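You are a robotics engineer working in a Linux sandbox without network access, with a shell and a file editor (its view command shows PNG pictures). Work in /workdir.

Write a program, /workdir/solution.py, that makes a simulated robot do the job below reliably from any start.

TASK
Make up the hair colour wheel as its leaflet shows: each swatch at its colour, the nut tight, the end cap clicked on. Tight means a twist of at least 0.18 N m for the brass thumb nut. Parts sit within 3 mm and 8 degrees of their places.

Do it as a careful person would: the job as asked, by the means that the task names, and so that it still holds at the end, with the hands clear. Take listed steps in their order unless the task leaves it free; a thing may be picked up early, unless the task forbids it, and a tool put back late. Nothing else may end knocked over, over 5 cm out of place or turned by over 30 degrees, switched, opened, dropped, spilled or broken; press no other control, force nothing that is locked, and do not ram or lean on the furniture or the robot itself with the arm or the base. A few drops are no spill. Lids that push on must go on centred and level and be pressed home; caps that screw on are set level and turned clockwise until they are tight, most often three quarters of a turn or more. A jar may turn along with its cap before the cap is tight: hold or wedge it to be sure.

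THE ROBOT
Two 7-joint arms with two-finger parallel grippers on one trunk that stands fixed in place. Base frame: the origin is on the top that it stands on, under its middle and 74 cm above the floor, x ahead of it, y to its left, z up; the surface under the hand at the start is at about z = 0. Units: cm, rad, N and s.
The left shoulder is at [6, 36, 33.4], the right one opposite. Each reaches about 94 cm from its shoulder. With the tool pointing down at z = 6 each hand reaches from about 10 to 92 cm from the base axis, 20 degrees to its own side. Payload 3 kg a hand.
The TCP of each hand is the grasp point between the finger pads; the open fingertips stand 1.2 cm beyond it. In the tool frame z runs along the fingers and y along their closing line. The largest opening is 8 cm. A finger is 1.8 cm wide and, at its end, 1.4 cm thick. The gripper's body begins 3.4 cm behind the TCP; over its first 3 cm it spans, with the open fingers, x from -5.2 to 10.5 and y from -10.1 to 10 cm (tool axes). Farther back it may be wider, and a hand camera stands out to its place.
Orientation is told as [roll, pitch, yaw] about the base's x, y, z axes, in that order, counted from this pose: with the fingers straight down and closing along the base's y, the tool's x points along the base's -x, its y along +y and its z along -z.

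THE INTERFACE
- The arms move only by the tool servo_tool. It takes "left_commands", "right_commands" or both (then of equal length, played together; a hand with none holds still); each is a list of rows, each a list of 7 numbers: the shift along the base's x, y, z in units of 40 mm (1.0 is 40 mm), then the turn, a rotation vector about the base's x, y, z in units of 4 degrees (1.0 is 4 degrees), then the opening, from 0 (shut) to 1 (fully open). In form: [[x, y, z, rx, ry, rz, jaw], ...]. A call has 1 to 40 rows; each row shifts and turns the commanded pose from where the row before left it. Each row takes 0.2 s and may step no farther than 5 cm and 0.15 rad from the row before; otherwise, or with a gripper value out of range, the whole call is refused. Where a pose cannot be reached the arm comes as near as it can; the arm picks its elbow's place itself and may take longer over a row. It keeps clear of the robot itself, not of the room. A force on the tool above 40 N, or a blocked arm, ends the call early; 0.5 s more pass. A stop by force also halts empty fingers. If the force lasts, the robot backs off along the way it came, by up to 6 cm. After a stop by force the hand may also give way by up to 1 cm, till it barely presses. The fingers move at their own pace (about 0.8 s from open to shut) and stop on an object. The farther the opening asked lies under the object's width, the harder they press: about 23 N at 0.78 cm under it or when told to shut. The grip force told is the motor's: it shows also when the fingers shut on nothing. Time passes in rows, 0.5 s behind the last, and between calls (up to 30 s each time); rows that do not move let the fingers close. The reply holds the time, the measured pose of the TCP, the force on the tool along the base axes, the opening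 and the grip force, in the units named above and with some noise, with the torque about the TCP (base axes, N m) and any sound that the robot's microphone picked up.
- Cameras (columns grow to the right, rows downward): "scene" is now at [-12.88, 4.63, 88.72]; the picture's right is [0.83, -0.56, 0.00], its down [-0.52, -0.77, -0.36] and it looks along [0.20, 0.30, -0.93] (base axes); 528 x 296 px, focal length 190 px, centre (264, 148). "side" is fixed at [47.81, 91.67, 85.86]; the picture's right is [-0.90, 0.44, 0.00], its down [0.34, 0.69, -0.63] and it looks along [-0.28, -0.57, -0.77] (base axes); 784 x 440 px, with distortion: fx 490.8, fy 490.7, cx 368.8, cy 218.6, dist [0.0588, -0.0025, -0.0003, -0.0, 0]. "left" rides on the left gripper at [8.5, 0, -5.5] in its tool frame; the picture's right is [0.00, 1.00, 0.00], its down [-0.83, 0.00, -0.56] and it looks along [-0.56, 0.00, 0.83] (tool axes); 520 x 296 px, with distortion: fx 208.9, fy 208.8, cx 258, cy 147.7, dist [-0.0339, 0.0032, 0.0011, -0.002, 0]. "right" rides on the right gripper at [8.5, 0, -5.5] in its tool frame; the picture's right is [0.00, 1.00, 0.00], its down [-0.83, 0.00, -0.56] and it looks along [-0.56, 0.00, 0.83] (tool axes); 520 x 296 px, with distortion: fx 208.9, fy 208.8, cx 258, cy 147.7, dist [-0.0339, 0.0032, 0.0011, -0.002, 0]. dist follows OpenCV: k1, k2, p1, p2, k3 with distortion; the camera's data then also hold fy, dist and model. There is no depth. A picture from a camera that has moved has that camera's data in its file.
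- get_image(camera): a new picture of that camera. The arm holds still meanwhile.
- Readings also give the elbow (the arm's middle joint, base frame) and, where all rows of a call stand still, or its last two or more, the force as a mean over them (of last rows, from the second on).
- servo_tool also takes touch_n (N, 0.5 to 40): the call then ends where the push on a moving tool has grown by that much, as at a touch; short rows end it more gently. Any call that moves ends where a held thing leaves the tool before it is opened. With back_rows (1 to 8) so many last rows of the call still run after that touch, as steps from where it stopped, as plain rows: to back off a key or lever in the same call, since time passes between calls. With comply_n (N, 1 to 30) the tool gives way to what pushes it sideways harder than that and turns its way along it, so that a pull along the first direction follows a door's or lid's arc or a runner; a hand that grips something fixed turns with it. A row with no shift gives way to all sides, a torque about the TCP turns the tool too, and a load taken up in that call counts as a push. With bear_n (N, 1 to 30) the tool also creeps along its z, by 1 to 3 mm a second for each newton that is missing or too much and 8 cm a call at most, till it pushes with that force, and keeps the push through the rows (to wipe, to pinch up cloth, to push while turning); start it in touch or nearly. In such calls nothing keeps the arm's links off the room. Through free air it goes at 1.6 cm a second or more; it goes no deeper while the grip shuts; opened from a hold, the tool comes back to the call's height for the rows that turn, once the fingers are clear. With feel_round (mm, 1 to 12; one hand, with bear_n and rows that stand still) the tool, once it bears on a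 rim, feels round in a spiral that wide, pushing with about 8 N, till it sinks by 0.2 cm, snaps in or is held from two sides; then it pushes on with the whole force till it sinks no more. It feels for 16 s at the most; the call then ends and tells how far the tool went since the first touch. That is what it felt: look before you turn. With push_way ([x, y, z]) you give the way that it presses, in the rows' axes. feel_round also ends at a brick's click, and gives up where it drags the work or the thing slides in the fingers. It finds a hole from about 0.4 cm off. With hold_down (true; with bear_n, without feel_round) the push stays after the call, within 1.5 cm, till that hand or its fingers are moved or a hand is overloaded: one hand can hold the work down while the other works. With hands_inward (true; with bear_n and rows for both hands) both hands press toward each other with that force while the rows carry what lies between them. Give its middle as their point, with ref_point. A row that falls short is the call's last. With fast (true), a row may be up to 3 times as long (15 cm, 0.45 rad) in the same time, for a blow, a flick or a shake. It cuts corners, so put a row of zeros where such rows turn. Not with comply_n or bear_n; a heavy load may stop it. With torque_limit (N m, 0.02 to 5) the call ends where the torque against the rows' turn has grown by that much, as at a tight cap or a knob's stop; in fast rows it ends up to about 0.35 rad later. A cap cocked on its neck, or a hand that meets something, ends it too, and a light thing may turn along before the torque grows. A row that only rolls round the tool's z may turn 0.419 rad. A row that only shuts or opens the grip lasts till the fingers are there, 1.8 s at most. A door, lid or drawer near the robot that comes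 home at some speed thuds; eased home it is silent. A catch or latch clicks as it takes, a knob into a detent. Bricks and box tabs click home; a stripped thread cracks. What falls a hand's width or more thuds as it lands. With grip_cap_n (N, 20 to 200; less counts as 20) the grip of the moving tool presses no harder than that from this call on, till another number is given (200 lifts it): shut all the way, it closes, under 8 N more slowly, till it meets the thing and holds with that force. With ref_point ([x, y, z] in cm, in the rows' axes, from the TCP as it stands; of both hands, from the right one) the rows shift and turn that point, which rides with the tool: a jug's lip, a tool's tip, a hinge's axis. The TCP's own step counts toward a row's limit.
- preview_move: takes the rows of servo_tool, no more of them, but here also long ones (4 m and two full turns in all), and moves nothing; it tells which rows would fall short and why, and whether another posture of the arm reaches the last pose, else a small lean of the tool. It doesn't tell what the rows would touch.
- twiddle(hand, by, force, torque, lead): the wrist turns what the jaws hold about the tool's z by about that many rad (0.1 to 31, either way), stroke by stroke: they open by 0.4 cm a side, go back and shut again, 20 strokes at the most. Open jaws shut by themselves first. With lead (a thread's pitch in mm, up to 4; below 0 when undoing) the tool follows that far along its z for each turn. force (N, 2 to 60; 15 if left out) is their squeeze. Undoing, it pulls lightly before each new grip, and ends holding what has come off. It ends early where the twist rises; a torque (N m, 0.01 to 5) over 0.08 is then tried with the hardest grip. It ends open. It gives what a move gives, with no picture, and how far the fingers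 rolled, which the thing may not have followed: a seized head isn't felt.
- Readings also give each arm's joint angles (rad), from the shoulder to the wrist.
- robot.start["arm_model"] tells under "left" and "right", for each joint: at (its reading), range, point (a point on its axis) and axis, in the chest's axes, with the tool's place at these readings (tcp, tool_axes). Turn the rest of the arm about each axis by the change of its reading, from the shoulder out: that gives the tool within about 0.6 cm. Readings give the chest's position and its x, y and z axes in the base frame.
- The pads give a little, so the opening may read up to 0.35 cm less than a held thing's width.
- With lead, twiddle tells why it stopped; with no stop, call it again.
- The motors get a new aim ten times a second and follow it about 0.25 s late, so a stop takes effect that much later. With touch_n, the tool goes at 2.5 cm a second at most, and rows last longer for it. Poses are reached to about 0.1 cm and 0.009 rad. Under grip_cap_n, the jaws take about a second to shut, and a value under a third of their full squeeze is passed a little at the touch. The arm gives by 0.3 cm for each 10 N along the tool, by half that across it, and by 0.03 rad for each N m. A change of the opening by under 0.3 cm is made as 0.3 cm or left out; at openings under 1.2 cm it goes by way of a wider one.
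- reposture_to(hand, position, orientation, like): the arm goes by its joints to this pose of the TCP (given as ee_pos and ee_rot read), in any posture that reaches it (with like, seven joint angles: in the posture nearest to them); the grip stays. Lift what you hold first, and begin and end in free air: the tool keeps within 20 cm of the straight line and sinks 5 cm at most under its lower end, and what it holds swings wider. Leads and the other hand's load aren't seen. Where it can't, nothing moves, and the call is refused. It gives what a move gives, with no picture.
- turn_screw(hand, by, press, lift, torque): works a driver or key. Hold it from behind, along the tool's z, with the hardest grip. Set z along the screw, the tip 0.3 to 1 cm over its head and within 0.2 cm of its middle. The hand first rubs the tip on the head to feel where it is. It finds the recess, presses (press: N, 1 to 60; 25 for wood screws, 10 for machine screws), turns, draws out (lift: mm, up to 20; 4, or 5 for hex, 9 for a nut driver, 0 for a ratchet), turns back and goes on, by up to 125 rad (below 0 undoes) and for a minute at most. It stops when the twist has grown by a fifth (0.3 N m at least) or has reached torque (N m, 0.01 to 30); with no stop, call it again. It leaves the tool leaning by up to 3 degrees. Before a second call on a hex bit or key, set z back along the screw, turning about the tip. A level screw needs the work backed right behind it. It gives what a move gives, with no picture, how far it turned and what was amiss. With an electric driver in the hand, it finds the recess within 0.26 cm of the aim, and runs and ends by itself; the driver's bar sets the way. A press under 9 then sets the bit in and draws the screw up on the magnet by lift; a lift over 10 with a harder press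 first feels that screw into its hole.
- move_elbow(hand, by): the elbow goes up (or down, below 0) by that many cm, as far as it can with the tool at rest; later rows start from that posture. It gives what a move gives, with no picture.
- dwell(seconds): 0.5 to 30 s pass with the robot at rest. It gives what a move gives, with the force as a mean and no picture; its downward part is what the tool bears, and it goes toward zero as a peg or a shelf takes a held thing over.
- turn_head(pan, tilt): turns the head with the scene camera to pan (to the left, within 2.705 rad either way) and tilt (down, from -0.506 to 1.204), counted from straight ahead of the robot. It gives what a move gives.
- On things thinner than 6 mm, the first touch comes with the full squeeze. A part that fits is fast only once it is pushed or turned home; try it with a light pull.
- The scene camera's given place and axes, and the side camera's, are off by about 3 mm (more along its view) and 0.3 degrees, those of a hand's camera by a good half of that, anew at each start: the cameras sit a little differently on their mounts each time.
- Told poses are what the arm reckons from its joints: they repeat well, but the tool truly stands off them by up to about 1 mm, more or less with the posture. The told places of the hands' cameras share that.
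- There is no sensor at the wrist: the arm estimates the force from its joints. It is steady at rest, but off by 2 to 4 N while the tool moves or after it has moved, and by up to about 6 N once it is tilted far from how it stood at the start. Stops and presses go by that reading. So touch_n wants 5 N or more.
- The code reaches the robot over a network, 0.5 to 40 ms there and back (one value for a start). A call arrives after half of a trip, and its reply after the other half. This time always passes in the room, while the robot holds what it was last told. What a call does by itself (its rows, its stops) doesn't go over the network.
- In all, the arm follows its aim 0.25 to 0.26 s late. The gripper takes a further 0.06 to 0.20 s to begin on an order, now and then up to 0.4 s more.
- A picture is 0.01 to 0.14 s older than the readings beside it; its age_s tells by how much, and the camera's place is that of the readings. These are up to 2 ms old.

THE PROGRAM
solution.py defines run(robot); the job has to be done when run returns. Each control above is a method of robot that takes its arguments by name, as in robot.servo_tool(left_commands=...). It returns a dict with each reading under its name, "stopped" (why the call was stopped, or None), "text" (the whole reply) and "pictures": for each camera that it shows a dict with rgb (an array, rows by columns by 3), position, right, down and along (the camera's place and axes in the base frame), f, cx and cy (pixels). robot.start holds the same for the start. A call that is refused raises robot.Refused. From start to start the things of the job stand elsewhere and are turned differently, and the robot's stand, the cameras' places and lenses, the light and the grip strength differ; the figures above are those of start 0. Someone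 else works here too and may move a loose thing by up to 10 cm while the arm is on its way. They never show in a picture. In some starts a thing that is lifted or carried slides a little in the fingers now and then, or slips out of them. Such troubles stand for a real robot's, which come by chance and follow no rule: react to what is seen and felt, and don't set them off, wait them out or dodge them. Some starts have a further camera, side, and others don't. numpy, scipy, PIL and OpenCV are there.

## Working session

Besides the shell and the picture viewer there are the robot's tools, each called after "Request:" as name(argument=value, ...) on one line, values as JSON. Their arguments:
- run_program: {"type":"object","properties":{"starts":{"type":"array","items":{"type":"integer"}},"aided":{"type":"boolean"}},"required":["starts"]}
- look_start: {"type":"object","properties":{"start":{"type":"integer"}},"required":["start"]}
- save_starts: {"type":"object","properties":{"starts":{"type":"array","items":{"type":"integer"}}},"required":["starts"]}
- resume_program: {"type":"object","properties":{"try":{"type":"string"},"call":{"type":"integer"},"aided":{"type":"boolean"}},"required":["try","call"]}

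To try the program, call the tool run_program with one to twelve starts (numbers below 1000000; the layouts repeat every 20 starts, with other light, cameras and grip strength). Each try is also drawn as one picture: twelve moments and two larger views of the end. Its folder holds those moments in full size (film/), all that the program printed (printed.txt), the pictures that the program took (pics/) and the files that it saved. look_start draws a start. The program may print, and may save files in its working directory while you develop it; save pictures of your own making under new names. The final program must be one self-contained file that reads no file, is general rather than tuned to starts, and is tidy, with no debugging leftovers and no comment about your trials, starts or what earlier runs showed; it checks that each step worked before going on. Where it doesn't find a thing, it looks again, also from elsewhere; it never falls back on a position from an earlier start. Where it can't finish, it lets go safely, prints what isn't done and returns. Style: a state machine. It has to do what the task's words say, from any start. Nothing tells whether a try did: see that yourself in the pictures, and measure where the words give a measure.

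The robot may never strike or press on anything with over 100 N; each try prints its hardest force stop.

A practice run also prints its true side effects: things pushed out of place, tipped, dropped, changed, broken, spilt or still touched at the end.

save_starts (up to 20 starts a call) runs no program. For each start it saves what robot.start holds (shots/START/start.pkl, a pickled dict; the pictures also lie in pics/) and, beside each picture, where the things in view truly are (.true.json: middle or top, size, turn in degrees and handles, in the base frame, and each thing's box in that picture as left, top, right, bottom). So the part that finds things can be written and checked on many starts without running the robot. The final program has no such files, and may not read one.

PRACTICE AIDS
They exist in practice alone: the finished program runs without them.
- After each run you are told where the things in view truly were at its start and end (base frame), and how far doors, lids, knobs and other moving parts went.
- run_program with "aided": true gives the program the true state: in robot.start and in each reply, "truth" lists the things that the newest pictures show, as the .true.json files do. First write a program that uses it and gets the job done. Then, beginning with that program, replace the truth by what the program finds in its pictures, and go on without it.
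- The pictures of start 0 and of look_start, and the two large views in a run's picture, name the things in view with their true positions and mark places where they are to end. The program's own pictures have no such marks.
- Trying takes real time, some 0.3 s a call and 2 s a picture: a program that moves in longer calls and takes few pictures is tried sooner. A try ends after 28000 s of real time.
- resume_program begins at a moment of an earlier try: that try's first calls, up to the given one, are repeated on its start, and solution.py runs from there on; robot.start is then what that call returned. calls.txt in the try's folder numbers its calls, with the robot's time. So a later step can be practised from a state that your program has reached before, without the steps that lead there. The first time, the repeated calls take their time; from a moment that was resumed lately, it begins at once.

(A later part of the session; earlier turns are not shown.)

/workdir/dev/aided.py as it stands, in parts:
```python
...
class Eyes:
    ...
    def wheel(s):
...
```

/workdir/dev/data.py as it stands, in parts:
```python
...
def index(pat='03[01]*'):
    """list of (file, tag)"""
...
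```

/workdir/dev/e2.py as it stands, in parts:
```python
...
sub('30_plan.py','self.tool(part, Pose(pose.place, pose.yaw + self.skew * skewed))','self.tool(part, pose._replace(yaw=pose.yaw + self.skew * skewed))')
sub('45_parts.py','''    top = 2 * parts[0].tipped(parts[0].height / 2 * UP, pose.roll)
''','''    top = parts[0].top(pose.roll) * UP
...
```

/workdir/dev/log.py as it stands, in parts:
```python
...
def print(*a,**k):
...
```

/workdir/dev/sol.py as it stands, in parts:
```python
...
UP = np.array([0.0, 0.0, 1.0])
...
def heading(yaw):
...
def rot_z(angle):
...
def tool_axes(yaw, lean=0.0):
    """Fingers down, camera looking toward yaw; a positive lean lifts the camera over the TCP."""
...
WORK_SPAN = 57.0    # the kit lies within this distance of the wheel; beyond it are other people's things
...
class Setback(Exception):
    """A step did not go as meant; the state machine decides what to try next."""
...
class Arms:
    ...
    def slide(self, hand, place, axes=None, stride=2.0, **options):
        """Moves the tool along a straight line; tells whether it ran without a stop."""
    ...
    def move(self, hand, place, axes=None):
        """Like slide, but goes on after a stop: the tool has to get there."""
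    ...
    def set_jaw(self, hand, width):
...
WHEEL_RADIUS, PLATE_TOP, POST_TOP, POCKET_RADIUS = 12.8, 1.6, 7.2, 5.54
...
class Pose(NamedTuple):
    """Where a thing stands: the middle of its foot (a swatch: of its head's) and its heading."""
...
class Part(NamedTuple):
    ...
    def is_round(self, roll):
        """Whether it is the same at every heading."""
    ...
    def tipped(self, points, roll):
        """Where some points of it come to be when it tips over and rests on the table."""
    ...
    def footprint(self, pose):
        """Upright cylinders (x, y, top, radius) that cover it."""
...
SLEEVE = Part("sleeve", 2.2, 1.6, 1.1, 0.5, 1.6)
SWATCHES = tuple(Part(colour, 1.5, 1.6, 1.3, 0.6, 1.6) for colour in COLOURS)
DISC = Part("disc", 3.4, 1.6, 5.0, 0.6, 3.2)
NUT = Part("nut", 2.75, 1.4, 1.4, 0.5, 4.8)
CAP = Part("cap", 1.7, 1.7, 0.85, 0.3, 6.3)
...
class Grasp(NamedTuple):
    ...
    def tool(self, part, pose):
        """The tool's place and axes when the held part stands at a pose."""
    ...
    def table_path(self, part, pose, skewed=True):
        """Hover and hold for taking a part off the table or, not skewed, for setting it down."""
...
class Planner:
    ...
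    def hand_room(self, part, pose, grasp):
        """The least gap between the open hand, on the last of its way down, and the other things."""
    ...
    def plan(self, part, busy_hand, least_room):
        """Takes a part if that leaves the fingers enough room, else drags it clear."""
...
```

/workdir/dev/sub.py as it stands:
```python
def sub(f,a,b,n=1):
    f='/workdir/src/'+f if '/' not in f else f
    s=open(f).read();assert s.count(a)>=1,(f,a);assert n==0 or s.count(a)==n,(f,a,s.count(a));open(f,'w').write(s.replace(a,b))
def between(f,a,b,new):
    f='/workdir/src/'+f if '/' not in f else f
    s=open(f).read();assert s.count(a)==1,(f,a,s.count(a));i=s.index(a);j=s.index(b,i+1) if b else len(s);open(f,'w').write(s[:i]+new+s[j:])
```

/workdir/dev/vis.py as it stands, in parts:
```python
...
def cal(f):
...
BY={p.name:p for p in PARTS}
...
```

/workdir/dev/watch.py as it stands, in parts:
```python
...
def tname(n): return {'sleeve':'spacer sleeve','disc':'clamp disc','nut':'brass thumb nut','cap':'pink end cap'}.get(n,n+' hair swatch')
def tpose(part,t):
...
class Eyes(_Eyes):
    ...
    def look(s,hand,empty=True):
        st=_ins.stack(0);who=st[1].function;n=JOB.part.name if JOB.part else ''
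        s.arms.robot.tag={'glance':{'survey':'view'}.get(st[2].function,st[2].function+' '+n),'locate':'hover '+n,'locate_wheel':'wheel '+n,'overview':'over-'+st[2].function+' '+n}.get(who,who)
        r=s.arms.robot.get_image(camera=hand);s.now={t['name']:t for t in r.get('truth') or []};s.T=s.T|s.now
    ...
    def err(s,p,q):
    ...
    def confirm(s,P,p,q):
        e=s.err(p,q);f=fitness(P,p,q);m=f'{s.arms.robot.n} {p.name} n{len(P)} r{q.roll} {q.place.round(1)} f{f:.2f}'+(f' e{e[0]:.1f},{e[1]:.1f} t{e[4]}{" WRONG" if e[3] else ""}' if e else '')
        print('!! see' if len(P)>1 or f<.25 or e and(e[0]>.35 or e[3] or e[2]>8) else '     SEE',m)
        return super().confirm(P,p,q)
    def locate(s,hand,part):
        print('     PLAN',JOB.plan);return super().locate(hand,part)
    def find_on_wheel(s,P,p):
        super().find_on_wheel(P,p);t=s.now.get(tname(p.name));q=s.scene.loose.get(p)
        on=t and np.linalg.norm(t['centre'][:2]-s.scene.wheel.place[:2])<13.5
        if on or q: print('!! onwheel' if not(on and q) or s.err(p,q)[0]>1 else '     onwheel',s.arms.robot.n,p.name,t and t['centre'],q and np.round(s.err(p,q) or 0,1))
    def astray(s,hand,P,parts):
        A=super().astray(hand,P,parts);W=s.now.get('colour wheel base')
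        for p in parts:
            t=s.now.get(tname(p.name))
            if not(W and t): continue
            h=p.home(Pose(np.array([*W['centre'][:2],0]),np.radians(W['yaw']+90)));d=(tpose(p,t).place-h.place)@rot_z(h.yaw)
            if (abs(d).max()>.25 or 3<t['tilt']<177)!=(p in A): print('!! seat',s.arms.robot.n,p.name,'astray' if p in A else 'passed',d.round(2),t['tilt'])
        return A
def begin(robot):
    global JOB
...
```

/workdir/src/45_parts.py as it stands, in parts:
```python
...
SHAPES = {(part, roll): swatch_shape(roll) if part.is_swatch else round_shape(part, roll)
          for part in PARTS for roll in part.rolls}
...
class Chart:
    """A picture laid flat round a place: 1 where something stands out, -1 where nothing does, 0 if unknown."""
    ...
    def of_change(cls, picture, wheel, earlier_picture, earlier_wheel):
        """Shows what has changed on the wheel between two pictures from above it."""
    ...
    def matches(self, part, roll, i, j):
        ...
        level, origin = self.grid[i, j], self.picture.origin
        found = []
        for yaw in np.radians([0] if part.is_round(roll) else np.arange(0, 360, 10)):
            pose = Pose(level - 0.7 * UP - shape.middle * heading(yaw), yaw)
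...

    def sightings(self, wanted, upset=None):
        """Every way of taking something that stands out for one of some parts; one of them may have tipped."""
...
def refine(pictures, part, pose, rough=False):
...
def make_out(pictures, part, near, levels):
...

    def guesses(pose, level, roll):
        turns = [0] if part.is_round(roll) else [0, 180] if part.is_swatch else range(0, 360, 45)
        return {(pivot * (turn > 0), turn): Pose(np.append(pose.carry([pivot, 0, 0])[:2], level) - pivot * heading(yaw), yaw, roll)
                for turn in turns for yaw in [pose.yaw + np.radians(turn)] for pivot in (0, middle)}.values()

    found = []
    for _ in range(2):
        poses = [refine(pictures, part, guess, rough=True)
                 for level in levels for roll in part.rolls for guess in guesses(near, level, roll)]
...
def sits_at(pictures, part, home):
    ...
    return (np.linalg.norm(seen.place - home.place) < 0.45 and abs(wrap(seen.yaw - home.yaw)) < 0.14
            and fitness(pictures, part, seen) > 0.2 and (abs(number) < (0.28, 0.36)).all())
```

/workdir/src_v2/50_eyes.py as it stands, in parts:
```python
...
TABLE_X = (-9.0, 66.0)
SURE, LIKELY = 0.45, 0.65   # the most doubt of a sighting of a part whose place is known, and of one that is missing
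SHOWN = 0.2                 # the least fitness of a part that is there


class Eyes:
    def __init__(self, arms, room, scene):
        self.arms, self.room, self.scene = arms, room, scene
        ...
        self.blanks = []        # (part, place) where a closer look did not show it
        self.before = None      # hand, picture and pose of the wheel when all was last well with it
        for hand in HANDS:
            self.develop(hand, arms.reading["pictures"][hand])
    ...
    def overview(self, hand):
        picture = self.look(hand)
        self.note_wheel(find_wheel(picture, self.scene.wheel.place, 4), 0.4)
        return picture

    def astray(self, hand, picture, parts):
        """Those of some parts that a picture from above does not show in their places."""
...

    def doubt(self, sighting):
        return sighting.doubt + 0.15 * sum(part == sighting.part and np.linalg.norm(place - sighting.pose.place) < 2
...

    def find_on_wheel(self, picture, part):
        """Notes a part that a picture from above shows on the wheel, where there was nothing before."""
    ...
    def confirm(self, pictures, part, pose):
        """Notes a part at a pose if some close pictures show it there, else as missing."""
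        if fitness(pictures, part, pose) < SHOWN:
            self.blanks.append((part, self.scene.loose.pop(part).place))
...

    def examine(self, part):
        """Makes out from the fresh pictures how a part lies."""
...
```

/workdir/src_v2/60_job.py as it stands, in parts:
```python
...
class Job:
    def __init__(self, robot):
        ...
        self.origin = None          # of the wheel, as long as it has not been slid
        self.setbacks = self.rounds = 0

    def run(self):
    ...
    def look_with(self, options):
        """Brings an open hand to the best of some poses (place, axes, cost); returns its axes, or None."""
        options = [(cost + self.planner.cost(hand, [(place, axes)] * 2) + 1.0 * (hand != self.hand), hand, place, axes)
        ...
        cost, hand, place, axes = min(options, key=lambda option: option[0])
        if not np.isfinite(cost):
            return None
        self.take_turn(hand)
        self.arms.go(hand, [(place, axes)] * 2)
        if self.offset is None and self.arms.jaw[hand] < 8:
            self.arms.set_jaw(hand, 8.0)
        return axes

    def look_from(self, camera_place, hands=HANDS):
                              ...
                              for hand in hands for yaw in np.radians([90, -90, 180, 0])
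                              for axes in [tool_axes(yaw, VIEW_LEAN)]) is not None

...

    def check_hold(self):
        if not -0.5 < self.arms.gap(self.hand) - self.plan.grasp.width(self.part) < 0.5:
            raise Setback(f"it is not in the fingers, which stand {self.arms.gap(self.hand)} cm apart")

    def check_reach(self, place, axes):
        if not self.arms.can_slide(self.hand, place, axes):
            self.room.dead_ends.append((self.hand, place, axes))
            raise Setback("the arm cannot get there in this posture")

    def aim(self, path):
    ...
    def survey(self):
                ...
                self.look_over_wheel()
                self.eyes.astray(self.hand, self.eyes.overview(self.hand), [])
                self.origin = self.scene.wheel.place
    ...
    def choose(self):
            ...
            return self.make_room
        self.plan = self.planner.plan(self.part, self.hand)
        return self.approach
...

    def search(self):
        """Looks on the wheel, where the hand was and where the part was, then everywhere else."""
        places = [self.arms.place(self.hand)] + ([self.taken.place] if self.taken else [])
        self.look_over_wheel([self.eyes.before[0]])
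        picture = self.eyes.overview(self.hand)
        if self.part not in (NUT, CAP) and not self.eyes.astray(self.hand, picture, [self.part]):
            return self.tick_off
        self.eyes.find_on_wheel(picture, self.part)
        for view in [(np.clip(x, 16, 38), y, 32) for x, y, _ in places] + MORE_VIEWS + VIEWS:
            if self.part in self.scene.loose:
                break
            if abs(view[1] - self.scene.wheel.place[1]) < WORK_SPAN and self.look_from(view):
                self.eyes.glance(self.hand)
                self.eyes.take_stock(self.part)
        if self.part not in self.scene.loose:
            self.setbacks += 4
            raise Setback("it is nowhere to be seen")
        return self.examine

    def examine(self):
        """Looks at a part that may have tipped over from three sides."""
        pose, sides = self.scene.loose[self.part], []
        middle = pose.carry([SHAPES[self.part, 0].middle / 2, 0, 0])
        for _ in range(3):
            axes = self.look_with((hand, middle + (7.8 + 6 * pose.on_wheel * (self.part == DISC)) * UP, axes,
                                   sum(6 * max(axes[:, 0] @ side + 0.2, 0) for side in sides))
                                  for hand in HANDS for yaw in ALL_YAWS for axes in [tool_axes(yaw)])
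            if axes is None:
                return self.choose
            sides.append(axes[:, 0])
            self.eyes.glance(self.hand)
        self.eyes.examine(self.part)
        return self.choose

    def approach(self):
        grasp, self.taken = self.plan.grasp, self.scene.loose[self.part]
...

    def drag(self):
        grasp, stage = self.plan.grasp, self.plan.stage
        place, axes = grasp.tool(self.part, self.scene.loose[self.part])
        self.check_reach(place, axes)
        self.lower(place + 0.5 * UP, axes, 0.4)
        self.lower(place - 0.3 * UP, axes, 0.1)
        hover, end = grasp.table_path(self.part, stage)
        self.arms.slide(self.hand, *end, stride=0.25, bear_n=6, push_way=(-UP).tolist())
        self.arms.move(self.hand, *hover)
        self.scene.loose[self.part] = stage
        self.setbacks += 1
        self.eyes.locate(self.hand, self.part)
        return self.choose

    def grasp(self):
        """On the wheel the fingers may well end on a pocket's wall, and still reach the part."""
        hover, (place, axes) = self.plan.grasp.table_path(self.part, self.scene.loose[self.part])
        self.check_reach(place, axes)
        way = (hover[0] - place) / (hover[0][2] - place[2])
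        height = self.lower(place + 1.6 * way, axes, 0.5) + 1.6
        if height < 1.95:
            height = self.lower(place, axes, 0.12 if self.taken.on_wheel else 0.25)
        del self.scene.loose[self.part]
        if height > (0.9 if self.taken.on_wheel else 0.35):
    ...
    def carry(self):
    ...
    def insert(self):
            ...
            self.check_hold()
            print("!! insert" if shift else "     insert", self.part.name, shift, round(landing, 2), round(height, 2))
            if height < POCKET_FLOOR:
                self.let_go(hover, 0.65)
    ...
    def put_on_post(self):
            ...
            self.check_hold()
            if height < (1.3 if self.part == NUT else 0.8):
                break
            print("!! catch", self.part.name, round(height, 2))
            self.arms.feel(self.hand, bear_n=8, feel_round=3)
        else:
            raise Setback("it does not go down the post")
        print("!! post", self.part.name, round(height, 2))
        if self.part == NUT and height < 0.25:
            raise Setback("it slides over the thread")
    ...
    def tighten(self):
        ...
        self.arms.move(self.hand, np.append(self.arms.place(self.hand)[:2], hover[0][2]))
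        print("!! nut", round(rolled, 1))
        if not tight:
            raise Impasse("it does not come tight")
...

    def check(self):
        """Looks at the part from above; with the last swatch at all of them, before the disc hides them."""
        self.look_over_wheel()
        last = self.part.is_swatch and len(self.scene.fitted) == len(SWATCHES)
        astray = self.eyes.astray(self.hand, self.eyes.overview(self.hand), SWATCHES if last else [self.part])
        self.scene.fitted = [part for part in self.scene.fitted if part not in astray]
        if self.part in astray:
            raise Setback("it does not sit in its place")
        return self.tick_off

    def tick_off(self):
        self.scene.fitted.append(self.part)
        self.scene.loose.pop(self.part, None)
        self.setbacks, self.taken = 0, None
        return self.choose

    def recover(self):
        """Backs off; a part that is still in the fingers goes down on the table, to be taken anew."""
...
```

```bash
cd /workdir/dev; cat > e3.py <<'E'
from sub import *
sub('45_parts.py','fitness(pictures, part, seen) > 0.2 and','fitness(pictures, part, seen) > (0.36 if part.is_swatch else 0.28)\n            and')
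between('45_parts.py','    def guesses(pose, level, roll):','    found = []\n    for _ in range(2)','''    def guesses(pose, level, roll):
        """A swatch may point the other way from the same head, or lie end for end."""
        ways = ([(0, 0)] if part.is_round(roll) else [(0, 0), (0, 180), (2 * middle, 180)] if part.is_swatch
                else [(0, turn) for turn in range(0, 360, 45)])
        return [Pose(pose.carry([ahead, 0, level - pose.place[2]]), pose.yaw + np.radians(turn), roll)
                for ahead, turn in ways]

''')
between('50_eyes.py','    def astray(','    def doubt(','')
sub('50_eyes.py','''        self.before = None      # hand, picture and pose of the wheel when all was last well with it
''','''        self.before = None      # the overview from when all was last well with the wheel
''')
sub('50_eyes.py','''class Eyes:
''','''class Overview(NamedTuple):
    """A picture from above the wheel, the hand that took it and where the wheel stood."""
    picture: Picture
    hand: str
    wheel: Pose


class Eyes:
''')
sub('50_eyes.py','''self.scene.wheel.place, 4), 0.4)
        return picture
''','''self.scene.wheel.place, 4), 0.4)
        return Overview(picture, hand, self.scene.wheel)
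''')
between('50_eyes.py','    def find_on_wheel(','    def sightings(','''    def find_on_wheel(self, overview, part):
        """Notes a part that an overview shows on the wheel, where there was nothing before."""
        chart = Chart.of_change(overview.picture, overview.wheel, self.before.picture, self.before.wheel)
        best = min((sighting for sighting in chart.sightings([part], part)
                    if np.linalg.norm(sighting.pose.place - overview.wheel.place) < WHEEL_RADIUS + 2),
                   key=self.doubt, default=None)
        if best and self.doubt(best) < POSSIBLE:
            self.scene.loose[part] = best.pose

''')
sub('50_eyes.py','''SURE, LIKELY = 0.45, 0.65   # the most doubt of a sighting of a part whose place is known, and of one that is missing
SHOWN = 0.2                 # the least fitness of a part that is there
''','''# The most doubt of a sighting: of a part whose place is known, of a missing one, and of one on the wheel.
SURE, LIKELY, POSSIBLE = 0.45, 0.65, 0.85
SHOWN, SHOWN_ON_WHEEL = 0.2, 0.27       # the least fitness of a part that is there
''')
sub('50_eyes.py','< SHOWN:','< (SHOWN_ON_WHEEL if pose.on_wheel and len(pictures) > 1 else SHOWN):')
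between('50_eyes.py','    def examine(',None,'''    def examine(self, pictures, part):
        """Makes out from some close pictures how a part lies."""
        near = self.scene.loose[part]
        beyond_rim = np.linalg.norm((near.place - self.scene.wheel.place)[:2]) - WHEEL_RADIUS
        levels = [0] * int(beyond_rim > -4) + [*np.arange(PLATE_TOP - 0.3, part.seat + 1.5, 1.4)] * int(beyond_rim < 3)
        pose = make_out(pictures, part, near, levels)
        return self.confirm(pictures, part, pose if pose.on_wheel else pose._replace(place=pose.place * [1, 1, 0]))
''')
sub('60_job.py','self.eyes.astray(self.hand, self.eyes.overview(self.hand), [])','self.eyes.before = self.eyes.overview(self.hand)')
sub('60_job.py','''    def check_hold(self):
        if not -0.5 < self.arms.gap(self.hand) - self.plan.grasp.width(self.part) < 0.5:
            raise Setback(f"it is not in the fingers, which stand {self.arms.gap(self.hand)} cm apart")
''','''    def look_round(self, pose):
        """Pictures of the part from three sides, as far as a hand gets there."""
        middle = pose.carry([SHAPES[self.part, 0].middle / 2, 0, 0])
        height = max(middle[2] + (14.0 if self.part == DISC else 7.8), (POST_TOP + 2.2) * pose.on_wheel)
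        pictures = []
        for _ in range(3):
            if self.look_with((hand, np.append(middle[:2], height), axes,
                               sum(6 * max(axes[:, 0] @ picture.axes[:, 0] + 0.2, 0) for picture in pictures))
                              for hand in HANDS for yaw in ALL_YAWS for axes in [tool_axes(yaw)]):
                pictures.append(self.eyes.look(self.hand))
        return pictures

    def check_hold(self):
        """A part that is only to be moved may be held anyhow."""
        gap, width = self.arms.gap(self.hand), self.plan.grasp.width(self.part)
        if not (0.5 if self.plan.grasp.deep else width - 0.5) < gap < width + 0.5:
            raise Setback(f"it is not in the fingers, which stand {gap} cm apart")
''')
sub('60_job.py','''(place, axes, cost); returns its axes, or None."""''','''(hand, place, axes, cost); tells whether there is one."""''')
sub('60_job.py','''        if not np.isfinite(cost):
            return None
        self.take_turn(hand)''','''        if not np.isfinite(cost):
            return False
        self.take_turn(hand)''')
sub('60_job.py','''            self.arms.set_jaw(hand, 8.0)
        return axes
''','''            self.arms.set_jaw(hand, 8.0)
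        return True
''')
sub('60_job.py','VIEW_LEAN)]) is not None','VIEW_LEAN)])')
between('60_job.py','    def search(','    def approach(','''    def search(self):
        """Looks where the hand and the part were and on the wheel, then everywhere else, and last in its place."""
        home = self.part.home(self.scene.wheel)
        places = [self.arms.place(self.hand)] + ([self.taken.place] if self.taken else [])
        self.look_over_wheel([self.eyes.before.hand])
        overview = self.eyes.overview(self.hand)
        if self.part.is_swatch and sits_at([overview.picture], self.part, self.part.home(overview.wheel)):
            return self.check
        self.eyes.fresh = [overview.picture]
        for x, y, _ in places:
            if self.look_from((np.clip(x, 16, 38), y, 32)):
                self.eyes.glance(self.hand)
        self.eyes.take_stock(self.part)
        if self.part not in self.scene.loose:
            self.eyes.find_on_wheel(overview, self.part)
        for view in MORE_VIEWS + VIEWS:
            if self.part not in self.scene.loose and abs(view[1] - home.place[1]) < WORK_SPAN and self.look_from(view):
                self.eyes.glance(self.hand)
                self.eyes.take_stock(self.part)
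        if self.part not in self.scene.loose:
            self.setbacks += 3
            self.scene.loose[self.part] = home
        return self.examine

    def examine(self):
        """Makes out how a part lies that may have tipped over, or have fallen into its place on the post."""
        pictures = self.look_round(self.scene.loose[self.part])
        if pictures:
            pose = self.eyes.examine(pictures, self.part)
            if self.part in (SLEEVE, DISC) and np.linalg.norm(pose.place - self.part.home(self.scene.wheel).place) < 0.4:
                return self.check
        return self.choose

''')
between('60_job.py','    def drag(','    def grasp(','''    def drag(self):
        """Presses on the part and draws it along; on the wheel at one height, so as to let it fall off the rim."""
        grasp, stage = self.plan.grasp, self.plan.stage
        place, axes = grasp.tool(self.part, self.scene.loose[self.part])
        self.check_reach(place, axes)
        self.lower(grasp.table_path(self.part, self.taken)[0][0] / 4 + place * 3 / 4, axes, 0.4)
        height = self.lower(place - 0.4 * UP, axes, 0.1) - 0.4
        (hover, _), (end, axes) = grasp.table_path(self.part, stage)
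        if self.taken.on_wheel:
            self.arms.slide(self.hand, np.append(end[:2], place[2] + height - 0.2), axes, 0.3, touch_n=20)
            self.back_off()
        else:
            self.arms.slide(self.hand, end + height * UP, axes, 0.25, bear_n=6, push_way=(-UP).tolist())
            self.arms.move(self.hand, hover, axes)
        self.scene.loose[self.part] = stage
        self.setbacks += 1
        self.least_room = -np.inf
        if self.taken.on_wheel or self.taken.roll:
            return self.examine
        self.eyes.locate(self.hand, self.part)
        return self.choose

''')
sub('60_job.py','''            self.room.dead_ends.append((self.hand, place, axes))
            raise Setback("the fingers met something on their way down")''','''            self.room.dead_ends.append((self.hand, place, axes))
            self.least_room = 1.0
            raise Setback("the fingers met something on their way down")''')
sub('60_job.py','self.planner.plan(self.part, self.hand)','self.planner.plan(self.part, self.hand, self.least_room)')
sub('60_job.py','''        self.setbacks = self.rounds = 0
''','''        self.least_room = 0.0       # with less room for the fingers, the part is first dragged clear
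        self.setbacks = self.rounds = 0
''')
sub('60_job.py','self.setbacks, self.taken = 0, None','self.setbacks, self.least_room, self.taken = 0, 0.0, None')
between('60_job.py','    def check(','    def tick_off(','''    def check(self):
        """Looks at the part in its place; with the last swatch at all of them, before the disc hides them."""
        self.look_over_wheel()
        overview = self.eyes.overview(self.hand)
        pictures = [] if self.part.is_swatch else self.look_round(self.part.home(overview.wheel))
        last = self.part.is_swatch and len(self.scene.fitted) == len(SWATCHES)
        astray = [part for part in (SWATCHES if last else [self.part])
                  if not sits_at(pictures or [overview.picture], part, part.home(overview.wheel))]
        self.scene.fitted = [part for part in self.scene.fitted if part not in astray]
        if not astray:
            self.eyes.before = overview
        if self.part in astray:
            self.scene.loose.pop(self.part, None)
            raise Setback("it does not sit in its place")
        return self.tick_off

''')
sub('60_job.py','''            if height < (1.3 if self.part == NUT else 0.8):
                break
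            print("!! catch", self.part.name, round(height, 2))
''','''            if height < {NUT: 1.3, CAP: 0.8}.get(self.part, 2.0):
                break
''')
sub('60_job.py','''        print("!! post", self.part.name, round(height, 2))
''','')
sub('60_job.py','''        print("!! nut", round(rolled, 1))
''','')
sub('60_job.py','''            print("!! insert" if shift else "     insert", self.part.name, shift, round(landing, 2), round(height, 2))
''','')
E
python e3.py
python - <<'E'
import re
s=open('/workdir/dev/watch.py').read()
i=s.index('    def find_on_wheel');j=s.index('def begin')
s=s[:i]+'''    def find_on_wheel(s,P,p):
        super().find_on_wheel(P,p);t=s.T.get(tname(p.name));q=s.scene.loose.get(p)
        on=t and np.linalg.norm(t['centre'][:2]-s.scene.wheel.place[:2])<13.5
        if on or q: print('!! onwheel' if not(on and q) or s.err(p,q)[0]>2.5 else '     onwheel',s.arms.robot.n,p.name,t and t['centre'],q and np.round(s.err(p,q) or 0,1))
_sits=sits_at
def sits_at(P,p,home):
    ok=_sits(P,p,home);E=JOB.eyes;W=E.T.get('colour wheel base');t=E.T.get(tname(p.name));q=refine(P,p,home);f=fitness(P,p,q)
    print('     SITS' if p.is_swatch or f>.36 else '!! sits',E.arms.robot.n,p.name,ok,(q.place-home.place).round(2),round(f,2))
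    if W and t:
        h=p.home(Pose(np.array([*W['centre'][:2],0]),np.radians(W['yaw']+90)));d=(tpose(p,t).place-h.place)@rot_z(h.yaw)
        if (abs(d).max()>.25 or 3<t['tilt']<177)==ok: print('!! seat',E.arms.robot.n,p.name,'passed' if ok else 'astray',d.round(2),t['tilt'])
    return ok
'''+s[j:]
s=s.replace("'overview':'over-'+st[2].function+' '+n}","'overview':'over-'+st[2].function+' '+n,'look_round':{'check':'round'}.get(st[2].function,'examine')+' '+n}")
s=s.replace("print('!! see' if len(P)>1 or f<.25 or e and(e[0]>.35 or e[3] or e[2]>8) else","print('!! see' if f<.27 or e and(e[0]>.5 or e[3] or e[2]>12) else")
s=s.replace("print('     PLAN',JOB.plan)","g=JOB.plan.grasp;print('     PLAN',part.name,g.hand,np.degrees(g[1:4]).round(),'drag' if g.drags else 'right' if JOB.plan.release else 'fetch' if g.deep else 'direct',JOB.plan.stage and JOB.plan.stage.place.round(1),'room',round(JOB.planner.hand_room(part,s.scene.loose[part],g),2))")
open('/workdir/dev/watch.py','w').write(s)
E
./mk.sh < watch.py; cat > s3.py <<'E'
from vis import *
import time,sys
# make_out on the recorded triples, from a rough guess
I=index('039*');rng=np.random.default_rng(0);k=0
while k<len(I):
    f,t=I[k]
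    if not(t.startswith('examine') and [x[1] for x in I[k:k+3]]==[t]*3): k+=1;continue
    L=[cal(g) for g,_ in I[k:k+3]];k+=3;p=BY[t.split()[1]];T={}
    for P in L: T|=P.T
    if tname(p.name) not in T: continue
    tr=T[tname(p.name)];c=np.array(tr['centre']);key=(f.split('/')[-2],p.name,*c.round())
    if key in globals().setdefault('seen',set()): continue
    seen.add(key)
    mid=np.mean([P.place for P in L],0);m=SHAPES[p,0].middle
    if np.linalg.norm((mid-c)[:2])>6: continue
    d=c[:2]-mid[:2];yaw=np.radians(tr['yaw']+90)+rng.normal(0,.1)+np.pi*rng.integers(2)
    near=Pose(np.append(c[:2]+rng.normal(0,.6,2),1.6*(mid[2]>8.5))-m*heading(yaw),yaw)
    W=T.get('colour wheel base');b=np.linalg.norm(near.place[:2]-W['centre'][:2])-12.8 if W else 9
    levels=[0]*int(b>-4)+[*np.arange(1.3,p.seat+1.5,1.4)]*int(b<3);t0=time.time()
    q=make_out(L,p,near,levels);e=q.carry(p.tipped(np.array([m,0,p.height/2]),q.roll))-c
    print(f[-22:],p.name,'b%.1f'%b,'tilt',tr['tilt'],'r',q.roll,'e',e.round(1),'f%.2f'%fitness(L,p,q),'%.0fs'%(time.time()-t0),flush=True)
E
timeout 560 python s3.py
```

```text
s/039_start0/p0156.pkl red b14.2 tilt 1 r 0 e [-0. -0.  0.] f0.65 1s
s/039_start0/p0232.pkl gold b3.1 tilt 90 r 3 e [-0.1  4.   0. ] f0.38 1s
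/039_start11/p0048.pkl sleeve b-7.1 tilt 134 r 1 e [-0.2  0.3 -0.5] f0.32 9s
/039_start11/p0073.pkl sleeve b4.8 tilt 180 r 0 e [ 0.1 -0.1  0. ] f0.57 1s
mount outlier ('039_start11', 'left') [[ 0.14  0.   -0.07]]
/039_start11/p0160.pkl brown b-7.0 tilt 6 r 0 e [ 0.   0.  -0.1] f0.44 6s
/039_start11/p0185.pkl brown b6.5 tilt 1 r 0 e [0.  0.1 0. ] f0.39 1s
/039_start11/p0231.pkl red b1.9 tilt 176 r 3 e [ 0.  -0.   0.3] f0.55 5s
/039_start12/p0065.pkl black b-3.7 tilt 1 r 0 e [ 0. -0. -0.] f0.58 6s
/039_start12/p0088.pkl black b8.9 tilt 1 r 0 e [-0. -0.  0.] f0.53 1s
/039_start12/p0179.pkl orange b6.4 tilt 90 r 1 e [-0.9 -4.   0. ] f0.31 1s
/039_start12/p0216.pkl orange b5.9 tilt 1 r 0 e [-0.  -0.1  0. ] f0.62 1s
/039_start12/p0258.pkl gold b3.6 tilt 16 r 1 e [-0.1  0.1 -0.7] f0.49 1s
/039_start12/p0283.pkl gold b10.5 tilt 1 r 0 e [-0.1 -0.1  0. ] f0.62 1s
/039_start12/p0355.pkl white b-3.6 tilt 22 r 2 e [ 0.  -0.1  0.1] f0.48 6s
/039_start12/p0377.pkl white b7.6 tilt 1 r 0 e [-0. -0.  0.] f0.63 1s
/039_start12/p0521.pkl grey b3.6 tilt 1 r 0 e [ 0.  -0.1  0. ] f0.55 1s
/039_start12/p0551.pkl grey b12.6 tilt 1 r 0 e [-0.1  0.   0. ] f0.52 1s
/039_start12/p0622.pkl blue b-1.0 tilt 1 r 0 e [ 0.1 -0.   0. ] f0.67 6s
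/039_start12/p0840.pkl blue b7.1 tilt 1 r 0 e [-0.1 -0.1  0. ] f0.71 1s
/039_start12/p0894.pkl green b16.1 tilt 1 r 0 e [-0.1 -0.1  0. ] f0.65 1s
/039_start12/p0918.pkl green b1.5 tilt 1 r 0 e [-0.1  0.   0. ] f0.65 5s
/039_start12/p1148.pkl green b8.5 tilt 1 r 0 e [-0.1  0.   0. ] f0.61 1s
/039_start12/p1187.pkl green b5.2 tilt 1 r 0 e [-0.  0.  0.] f0.64 1s
s/039_start2/p0086.pkl brown b7.4 tilt 1 r 0 e [-0.1  0.   0. ] f0.45 1s
s/039_start2/p0109.pkl brown b20.0 tilt 1 r 0 e [0. 0. 0.] f0.48 1s
s/039_start2/p0195.pkl orange b-3.6 tilt 1 r 0 e [ 0.  0. -0.] f0.60 6s
s/039_start2/p0221.pkl orange b17.8 tilt 1 r 0 e [-0. -0.  0.] f0.66 1s
s/039_start2/p0410.pkl green b1.8 tilt 90 r 0 e [-3.1 -0.8 -1.3] f0.35 5s
s/039_start2/p0433.pkl green b9.2 tilt 90 r 2 e [ 0.9 -0.2 -0.5] f0.34 1s
s/039_start2/p0475.pkl green b8.7 tilt 90 r 3 e [-1.9 -3.7  0. ] f0.31 1s
s/039_start2/p0544.pkl purple b5.5 tilt 1 r 0 e [ 0.1 -0.1  0. ] f0.68 1s
s/039_start2/p0685.pkl purple b6.2 tilt 1 r 0 e [ 0.1 -0.   0. ] f0.69 1s
s/039_start2/p0760.pkl nut b17.8 tilt 0 r 0 e [ 0. -0.  0.] f0.57 2s
s/039_start2/p0805.pkl cap b-3.8 tilt 90 r 1 e [0.  0.  0.1] f0.61 19s
s/039_start2/p0847.pkl cap b-4.8 tilt 88 r 1 e [-0.1  0.   0.2] f0.65 19s
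```

```bash
cd /workdir/dev; cat > e4.py <<'E'
from sub import *
sub('50_eyes.py','''        beyond_rim = np.linalg.norm((near.place - self.scene.wheel.place)[:2]) - WHEEL_RADIUS
        levels = [0] * int(beyond_rim > -4) + [*np.arange(PLATE_TOP - 0.3, part.seat + 1.5, 1.4)] * int(beyond_rim < 3)
''','''        beyond_rim = cdist(part.footprint(near)[:, :2], [self.scene.wheel.place[:2]]) - WHEEL_RADIUS
        levels = [0.0] if beyond_rim.max() > -2 else []
        if beyond_rim.min() < 1.5:
            levels += list(np.arange(PLATE_TOP - 0.3, (part.seat if beyond_rim.min() < -7 else 1.6) + 1.5, 1.4))
''')
E
python e4.py; cat watch.py inject.py | ./mk.sh; python -m pyflakes sol.py 2>/dev/null | head
```

```text
(no output)
```

Request:
run_program(starts=[0,11,12,2], aided=true)

```text
start 0: the program ran to its end; ended at 2478 s after 1283 calls; force stops 1, the hardest at 40 N; side effects: none; picture: runs/040_start0/film.png
truly, at the start (base frame, cm): colour wheel base middle [26.5, 29.9, 3.6], turned -94.0 degrees; black hair swatch middle [9.6, 11.5, 0.8], turned -90.0 degrees; brown hair swatch middle [34.2, 48.6, 0.8], turned -131.0 degrees; red hair swatch middle [28.9, 2.8, 0.8], turned -122.0 degrees; orange hair swatch middle [9.4, 50.6, 0.8], turned -151.0 degrees; gold hair swatch middle [16.1, -1.1, 0.8], turned -58.0 degrees; white hair swatch middle [3.9, 60.6, 0.8], turned 54.0 degrees; grey hair swatch middle [19.2, 10.3, 0.8], turned -112.0 degrees; blue hair swatch middle [19.4, 53.3, 0.8], turned 58.0 degrees; green hair swatch middle [33.8, 62.0, 0.8], turned 167.0 degrees; purple hair swatch middle [47.7, 10.9, 0.8], turned 147.0 degrees; spacer sleeve middle [21.9, 46.9, 0.8], turned -6.0 degrees; clamp disc middle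 [19.0, -11.5, 0.8], turned 94.0 degrees; brass thumb nut middle [9.6, 6.5, 0.7], turned -59.0 degrees; pink end cap middle [26.8, 63.6, 0.9], turned 42.0 degrees; wheel leaflet middle [52.7, 39.0, 13.3], turned -90.0 degrees
truly, at the end (base frame, cm): colour wheel base middle [28.7, 27.8, 3.6], turned -96.0 degrees; black hair swatch middle [36.4, 27.1, 2.4], turned -93.0 degrees; brown hair swatch middle [34.5, 22.7, 2.4], turned -132.0 degrees; red hair swatch middle [30.4, 20.3, 2.4], turned -168.0 degrees; orange hair swatch middle [25.6, 20.8, 2.4], turned 156.0 degrees; gold hair swatch middle [22.1, 23.9, 2.4], turned 120.0 degrees; white hair swatch middle [21.1, 28.6, 2.4], turned 84.0 degrees; grey hair swatch middle [23.0, 32.9, 2.4], turned 48.0 degrees; blue hair swatch middle [27.1, 35.3, 2.4], turned 12.0 degrees; green hair swatch middle [31.8, 34.8, 2.4], turned -24.0 degrees; purple hair swatch middle [35.3, 31.7, 2.4], turned -57.0 degrees; spacer sleeve middle [28.7, 27.8, 2.4], turned 171.0 degrees; clamp disc middle [28.7, 27.8, 4.0], turned 45.0 degrees; brass thumb nut middle [28.7, 27.8, 5.5], turned -9.0 degrees; pink end cap middle [28.7, 27.8, 7.1], turned -55.0 degrees; thumb handle middle [16.2, -88.9, 0.8], turned 0.0 degrees
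!! sits 68 sleeve True [-0.15 -0.01  0.  ] 0.34
red: DROPPED
red: the right arm was stopped on its way: None
!! see 170 red n1 r2 [20.3 25.4  1.6] f0.67 e0.2,-0.6 t5 WRONG
orange: the left arm was stopped on its way: stopped (left hand): the held thing left the tool; the commanded pose is now the measured one
!! see 245 orange n1 r2 [ 7.3 51.9  0. ] f0.57 e0.2,-0.3 t1 WRONG
gold: DROPPED
!! onwheel 318 gold [42.0, 20.0, 1.0] [ 4.2  1.6  0.   0.  90. ]
!! see 366 gold n3 r2 [37.8 19.9  0. ] f0.07 e6.3,-0.3 t1 WRONG
gold: it is not where it seemed to be
white: DROPPED
blue: DROPPED
disc: DROPPED
!! see 789 disc n1 r0 [ 4.2 20.1  0. ] f0.13 e2.0,0.0 t0
disc: it is not where it seemed to be
disc: it has moved
nut: DROPPED
nut: the right arm was stopped on its way: None
cap: DROPPED
!! see 1047 cap n3 r1 [38.8 34.4  0. ] f0.20 e4.9,-1.5 t88
cap: it is not where it seemed to be
cap: the fingers met something on their way down
!! see 1116 cap n3 r1 [38.3 35.9  0.6] f0.22 e6.0,-0.9 t88
cap: it is not where it seemed to be
cap: the fingers met something on their way down
!! see 1183 cap n3 r1 [39.3 34.2  0. ] f0.18 e3.9,-1.5 t90
cap: it is not where it seemed to be
Done: the wheel is made up.
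!! real 1135 sim 2478.1

start 11: the program ran to its end; ended at 380 s after 168 calls; force stops 0; side effects: none; picture: runs/040_start11/film.png
truly, at the start (base frame, cm): colour wheel base middle [31.0, 35.5, 3.6], turned -90.0 degrees; black hair swatch middle [27.4, 6.2, 0.8], turned 163.0 degrees; brown hair swatch middle [38.6, 54.3, 0.8], turned 112.0 degrees; red hair swatch middle [37.6, 9.1, 0.8], turned -75.0 degrees; orange hair swatch middle [13.4, 47.9, 0.8], turned -20.0 degrees; gold hair swatch middle [15.4, 8.8, 0.8], turned 86.0 degrees; white hair swatch middle [14.0, 57.2, 0.8], turned -64.0 degrees; grey hair swatch middle [15.8, 17.1, 0.8], turned -115.0 degrees; blue hair swatch middle [22.0, 64.3, 0.8], turned -100.0 degrees; green hair swatch middle [28.0, 52.5, 0.8], turned -76.0 degrees; purple hair swatch middle [33.9, 17.8, 0.8], turned 8.0 degrees; spacer sleeve middle [32.2, 69.7, 0.8], turned 88.0 degrees; clamp disc middle [43.6, -7.8, 0.8], turned -130.0 degrees; brass thumb nut middle [16.0, -7.1, 0.7], turned 132.0 degrees; pink end cap middle [14.6, 77.8, 0.9], turned -4.0 degrees; wheel leaflet middle [57.8, 33.5, 13.3], turned -90.0 degrees
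truly, at the end (base frame, cm): colour wheel base middle [31.0, 35.5, 3.6], turned -90.0 degrees; black hair swatch middle [27.4, 6.2, 0.8], turned 163.0 degrees; brown hair swatch middle [38.6, 54.3, 0.8], turned 112.0 degrees; red hair swatch middle [37.6, 9.1, 0.8], turned -75.0 degrees; orange hair swatch middle [13.4, 47.9, 0.8], turned -20.0 degrees; gold hair swatch middle [15.4, 8.8, 0.8], turned 86.0 degrees; white hair swatch middle [14.0, 57.2, 0.8], turned -64.0 degrees; grey hair swatch middle [15.8, 17.1, 0.8], turned -115.0 degrees; blue hair swatch middle [22.0, 64.3, 0.8], turned -100.0 degrees; green hair swatch middle [28.0, 52.5, 0.8], turned -76.0 degrees; purple hair swatch middle [33.9, 17.8, 0.8], turned 8.0 degrees; spacer sleeve middle [35.5, 31.8, 2.8], turned 161.0 degrees; clamp disc middle [43.6, -7.8, 0.8], turned -130.0 degrees; brass thumb nut middle [16.0, -7.1, 0.7], turned 132.0 degrees; pink end cap middle [14.6, 77.8, 0.9], turned -4.0 degrees
sleeve: DROPPED
!! missee 54 sleeve [18.6 16.9  0. ] [22.6 -1.7  0.   1.  32. ]
!! see 62 sleeve n3 r1 [18.1 16.4  0. ] f0.19 e23.3,-1.7 t32 WRONG
sleeve: it is not where it seemed to be
!! missee 75 sleeve [49.  13.3  0. ] [22.8 -1.7  0.   1.  32. ]
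!! see 85 sleeve n3 r1 [49.3 13.2  0. ] f0.20 e23.1,-1.7 t32 WRONG
!! see 89 sleeve n1 r1 [49.3 13.3  0. ] f0.29 e23.1,-1.7 t32 WRONG
!! see 104 sleeve n3 r1 [49.7  4.4  0. ] f-0.07 e30.9,-1.7 t32 WRONG
sleeve: it is not where it seemed to be
!! missee 115 sleeve [49.5 13.   0. ] [23.4 -1.7  0.   1.  32. ]
!! see 123 sleeve n3 r1 [49.6 13.2  0. ] f0.24 e23.3,-1.7 t32 WRONG
!! see 131 sleeve n1 r1 [50.  13.3  0. ] f0.21 e23.5,-1.7 t32 WRONG
!! see 146 sleeve n3 r1 [46.9  3.   0. ] f-0.05 e31.0,-1.7 t32 WRONG
sleeve: it is not where it seemed to be
!! missee 157 sleeve [49.9 13.2  0. ] [23.6 -1.7  0.   1.  32. ]
!! see 165 sleeve n3 r1 [49.9 13.2  0. ] f0.24 e23.5,-1.7 t32 WRONG
sleeve: neither arm reaches it
sleeve: neither arm reaches it
sleeve: neither arm reaches it
sleeve: neither arm reaches it
sleeve: neither arm reaches it
sleeve: neither arm reaches it
sleeve: neither arm reaches it
sleeve: neither arm reaches it
Not done: sleeve, black, brown, red, orange, gold, white, grey, blue, green, purple, disc, nut, cap
!! real 206 sim 380.1

start 12: the program ran to its end; ended at 316 s after 138 calls; force stops 1, the hardest at 40 N; side effects: none; picture: runs/040_start12/film.png
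truly, at the start (base frame, cm): colour wheel base middle [31.0, 25.5, 3.6], turned -90.0 degrees; black hair swatch middle [23.1, 9.0, 0.8], turned 98.0 degrees; brown hair swatch middle [29.0, 54.3, 0.8], turned -82.0 degrees; red hair swatch middle [30.9, -1.0, 0.8], turned -115.0 degrees; orange hair swatch middle [30.2, 43.5, 0.8], turned -103.0 degrees; gold hair swatch middle [16.1, -5.3, 0.8], turned -5.0 degrees; white hair swatch middle [22.2, 60.8, 0.8], turned 134.0 degrees; grey hair swatch middle [11.6, 10.3, 0.8], turned 162.0 degrees; blue hair swatch middle [14.3, 46.2, 0.8], turned -134.0 degrees; green hair swatch middle [40.2, 56.4, 0.8], turned -10.0 degrees; purple hair swatch middle [36.5, 9.0, 0.8], turned 82.0 degrees; spacer sleeve middle [39.8, 47.9, 0.8], turned -85.0 degrees; clamp disc middle [42.3, -12.1, 0.8], turned -173.0 degrees; brass thumb nut middle [24.9, -12.3, 0.7], turned -45.0 degrees; pink end cap middle [45.6, 67.8, 0.9], turned 8.0 degrees; wheel leaflet middle [58.2, 23.3, 13.3], turned -91.0 degrees
truly, at the end (base frame, cm): colour wheel base middle [31.0, 25.5, 3.6], turned -90.0 degrees; black hair swatch middle [23.1, 9.0, 0.8], turned 98.0 degrees; brown hair swatch middle [29.0, 54.3, 0.8], turned -82.0 degrees; red hair swatch middle [30.9, -1.0, 0.8], turned -115.0 degrees; orange hair swatch middle [30.2, 43.5, 0.8], turned -103.0 degrees; gold hair swatch middle [16.1, -5.3, 0.8], turned -5.0 degrees; white hair swatch middle [22.2, 60.8, 0.8], turned 134.0 degrees; grey hair swatch middle [11.6, 10.3, 0.8], turned 162.0 degrees; blue hair swatch middle [14.3, 46.2, 0.8], turned -134.0 degrees; green hair swatch middle [40.2, 56.4, 0.8], turned -10.0 degrees; purple hair swatch middle [36.5, 9.0, 0.8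], turned 82.0 degrees; spacer sleeve middle [36.1, 35.2, 2.4], turned 90.0 degrees; clamp disc middle [42.3, -12.1, 0.8], turned -173.0 degrees; brass thumb nut middle [24.9, -12.3, 0.7], turned -45.0 degrees; pink end cap middle [45.6, 67.8, 0.9], turned 8.0 degrees
sleeve: DROPPED
!! missee 51 sleeve [49.8 43.7  0. ] [16.2 -1.3  0.   1.   0. ]
!! see 64 sleeve n3 r1 [49.9 43.5  0. ] f0.23 e16.1,-1.3 t0 WRONG
!! see 68 sleeve n1 r1 [50.2 43.6  0. ] f0.23 e16.4,-1.3 t0 WRONG
!! see 83 sleeve n3 r1 [51.5 51.4  0. ] f-0.07 e22.3,-1.3 t0 WRONG
sleeve: it is not where it seemed to be
!! missee 94 sleeve [50.8 44.   0. ] [17.1 -1.3  0.   1.   0. ]
!! see 104 sleeve n3 r1 [50.6 44.1  0. ] f0.30 e17.0,-1.3 t0 WRONG
!! see 109 sleeve n1 r1 [50.9 44.   0. ] f0.31 e17.2,-1.3 t0 WRONG
!! see 124 sleeve n3 r1 [54.6 51.4  0. ] f-0.09 e24.6,-1.3 t0 WRONG
sleeve: it is not where it seemed to be
!! missee 135 sleeve [51.6 44.2  0. ] [17.9 -1.3  0.   1.   0. ]
sleeve: neither arm reaches it
sleeve: neither arm reaches it
sleeve: neither arm reaches it
sleeve: neither arm reaches it
sleeve: neither arm reaches it
sleeve: neither arm reaches it
sleeve: neither arm reaches it
sleeve: neither arm reaches it
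sleeve: neither arm reaches it
Not done: sleeve, black, brown, red, orange, gold, white, grey, blue, green, purple, disc, nut, cap
!! real 186 sim 316.2

start 2: the program ran to its end; ended at 1971 s after 1051 calls; force stops 2, the hardest at 40 N; side effects: none; picture: runs/040_start2/film.png
truly, at the start (base frame, cm): colour wheel base middle [25.8, 40.8, 3.6], turned -95.0 degrees; black hair swatch middle [19.7, 22.1, 0.8], turned -130.0 degrees; brown hair swatch middle [21.1, 60.4, 0.8], turned 99.0 degrees; red hair swatch middle [30.5, 12.9, 0.8], turned -102.0 degrees; orange hair swatch middle [-3.0, 50.9, 0.8], turned 81.0 degrees; gold hair swatch middle [8.2, 10.7, 0.8], turned -62.0 degrees; white hair swatch middle [7.0, 64.6, 0.8], turned -90.0 degrees; grey hair swatch middle [5.2, 20.8, 0.8], turned -95.0 degrees; blue hair swatch middle [17.4, 65.6, 0.8], turned -96.0 degrees; green hair swatch middle [33.9, 69.1, 0.8], turned -150.0 degrees; purple hair swatch middle [31.6, 20.5, 0.8], turned -38.0 degrees; spacer sleeve middle [28.3, 85.8, 0.8], turned -125.0 degrees; clamp disc middle [35.5, -1.0, 0.8], turned 134.0 degrees; brass thumb nut middle [14.9, 0.2, 0.7], turned -178.0 degrees; pink end cap middle [33.0, 75.7, 0.9], turned -2.0 degrees; scrap tin middle [27.0, -24.5, 1.2], turned -90.0 degrees
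truly, at the end (base frame, cm): colour wheel base middle [28.5, 42.8, 3.6], turned -95.0 degrees; black hair swatch middle [36.2, 42.1, 2.4], turned -96.0 degrees; brown hair swatch middle [34.3, 37.8, 2.4], turned -132.0 degrees; red hair swatch middle [30.2, 35.3, 2.4], turned -167.0 degrees; orange hair swatch middle [25.4, 35.8, 2.4], turned 157.0 degrees; gold hair swatch middle [21.9, 38.9, 2.4], turned 121.0 degrees; white hair swatch middle [20.9, 43.5, 2.4], turned 85.0 degrees; grey hair swatch middle [22.7, 47.9, 2.4], turned 49.0 degrees; blue hair swatch middle [26.8, 50.3, 2.4], turned 13.0 degrees; green hair swatch middle [31.6, 49.9, 2.4], turned -23.0 degrees; purple hair swatch middle [35.1, 46.8, 2.4], turned -58.0 degrees; spacer sleeve middle [28.5, 42.8, 2.4], turned -82.0 degrees; clamp disc middle [28.5, 42.9, 4.0], turned 8.0 degrees; brass thumb nut middle [28.5, 42.8, 5.5], turned -133.0 degrees; pink end cap middle [28.5, 42.8, 7.1], turned -139.0 degrees; thumb handle middle [16.2, -78.9, 0.8], turned 0.0 degrees
sleeve: DROPPED
!! onwheel 52 sleeve [33.9, 65.3, 1.0] [ 9.7  1.7  0.   0.  90. ]
!! see 60 sleeve n3 r0 [31.9 54.9  0. ] f0.17 e10.6,-0.2 t90 WRONG
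sleeve: it is not where it seemed to be
sleeve: it has moved
orange: DROPPED
green: DROPPED
!! see 517 green n3 r3 [32.6 57.2  0. ] f0.38 e0.2,-0.9 t20 WRONG
!! see 520 green n1 r3 [32.9 57.4  0. ] f0.46 e0.3,-0.9 t20 WRONG
purple: DROPPED
!! see 595 purple n1 r0 [32.9 27.9  0. ] f0.53 e0.5,-1.0 t17
disc: DROPPED
disc: it has moved
nut: DROPPED
cap: DROPPED
!! see 783 cap n3 r1 [35.9 45.2  1.9] f0.49 e0.1,0.1 t156 WRONG
!! see 787 cap n1 r1 [35.9 45.4  1.9] f0.40 e0.2,0.1 t156 WRONG
!! see 802 cap n3 r1 [32.9 54.1  0. ] f0.08 e9.3,-1.6 t180 WRONG
cap: it is not where it seemed to be
!! see 816 cap n3 r0 [35.9 45.3  2. ] f0.57 e0.0,0.4 t180 WRONG
!! see 820 cap n1 r0 [35.9 45.3  2. ] f0.58 e0.0,0.4 t180 WRONG
cap: the fingers met something on their way down
!! see 857 cap n3 r1 [33.4 55.7  0. ] f0.07 e11.0,-1.6 t180 WRONG
cap: it is not where it seemed to be
cap: the fingers met something on their way down
!! see 912 cap n3 r1 [33.4 53.9  0. ] f0.06 e9.6,-1.6 t180 WRONG
cap: it is not where it seemed to be
!! see 926 cap n3 r0 [35.6 44.6  2. ] f0.62 e0.1,0.4 t180 WRONG
!! see 930 cap n1 r0 [35.6 44.6  2. ] f0.60 e0.1,0.4 t180 WRONG
cap: there is no clear way for the left arm
cap: it has moved
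Done: the wheel is made up.
!! real 960 sim 1971.2
```

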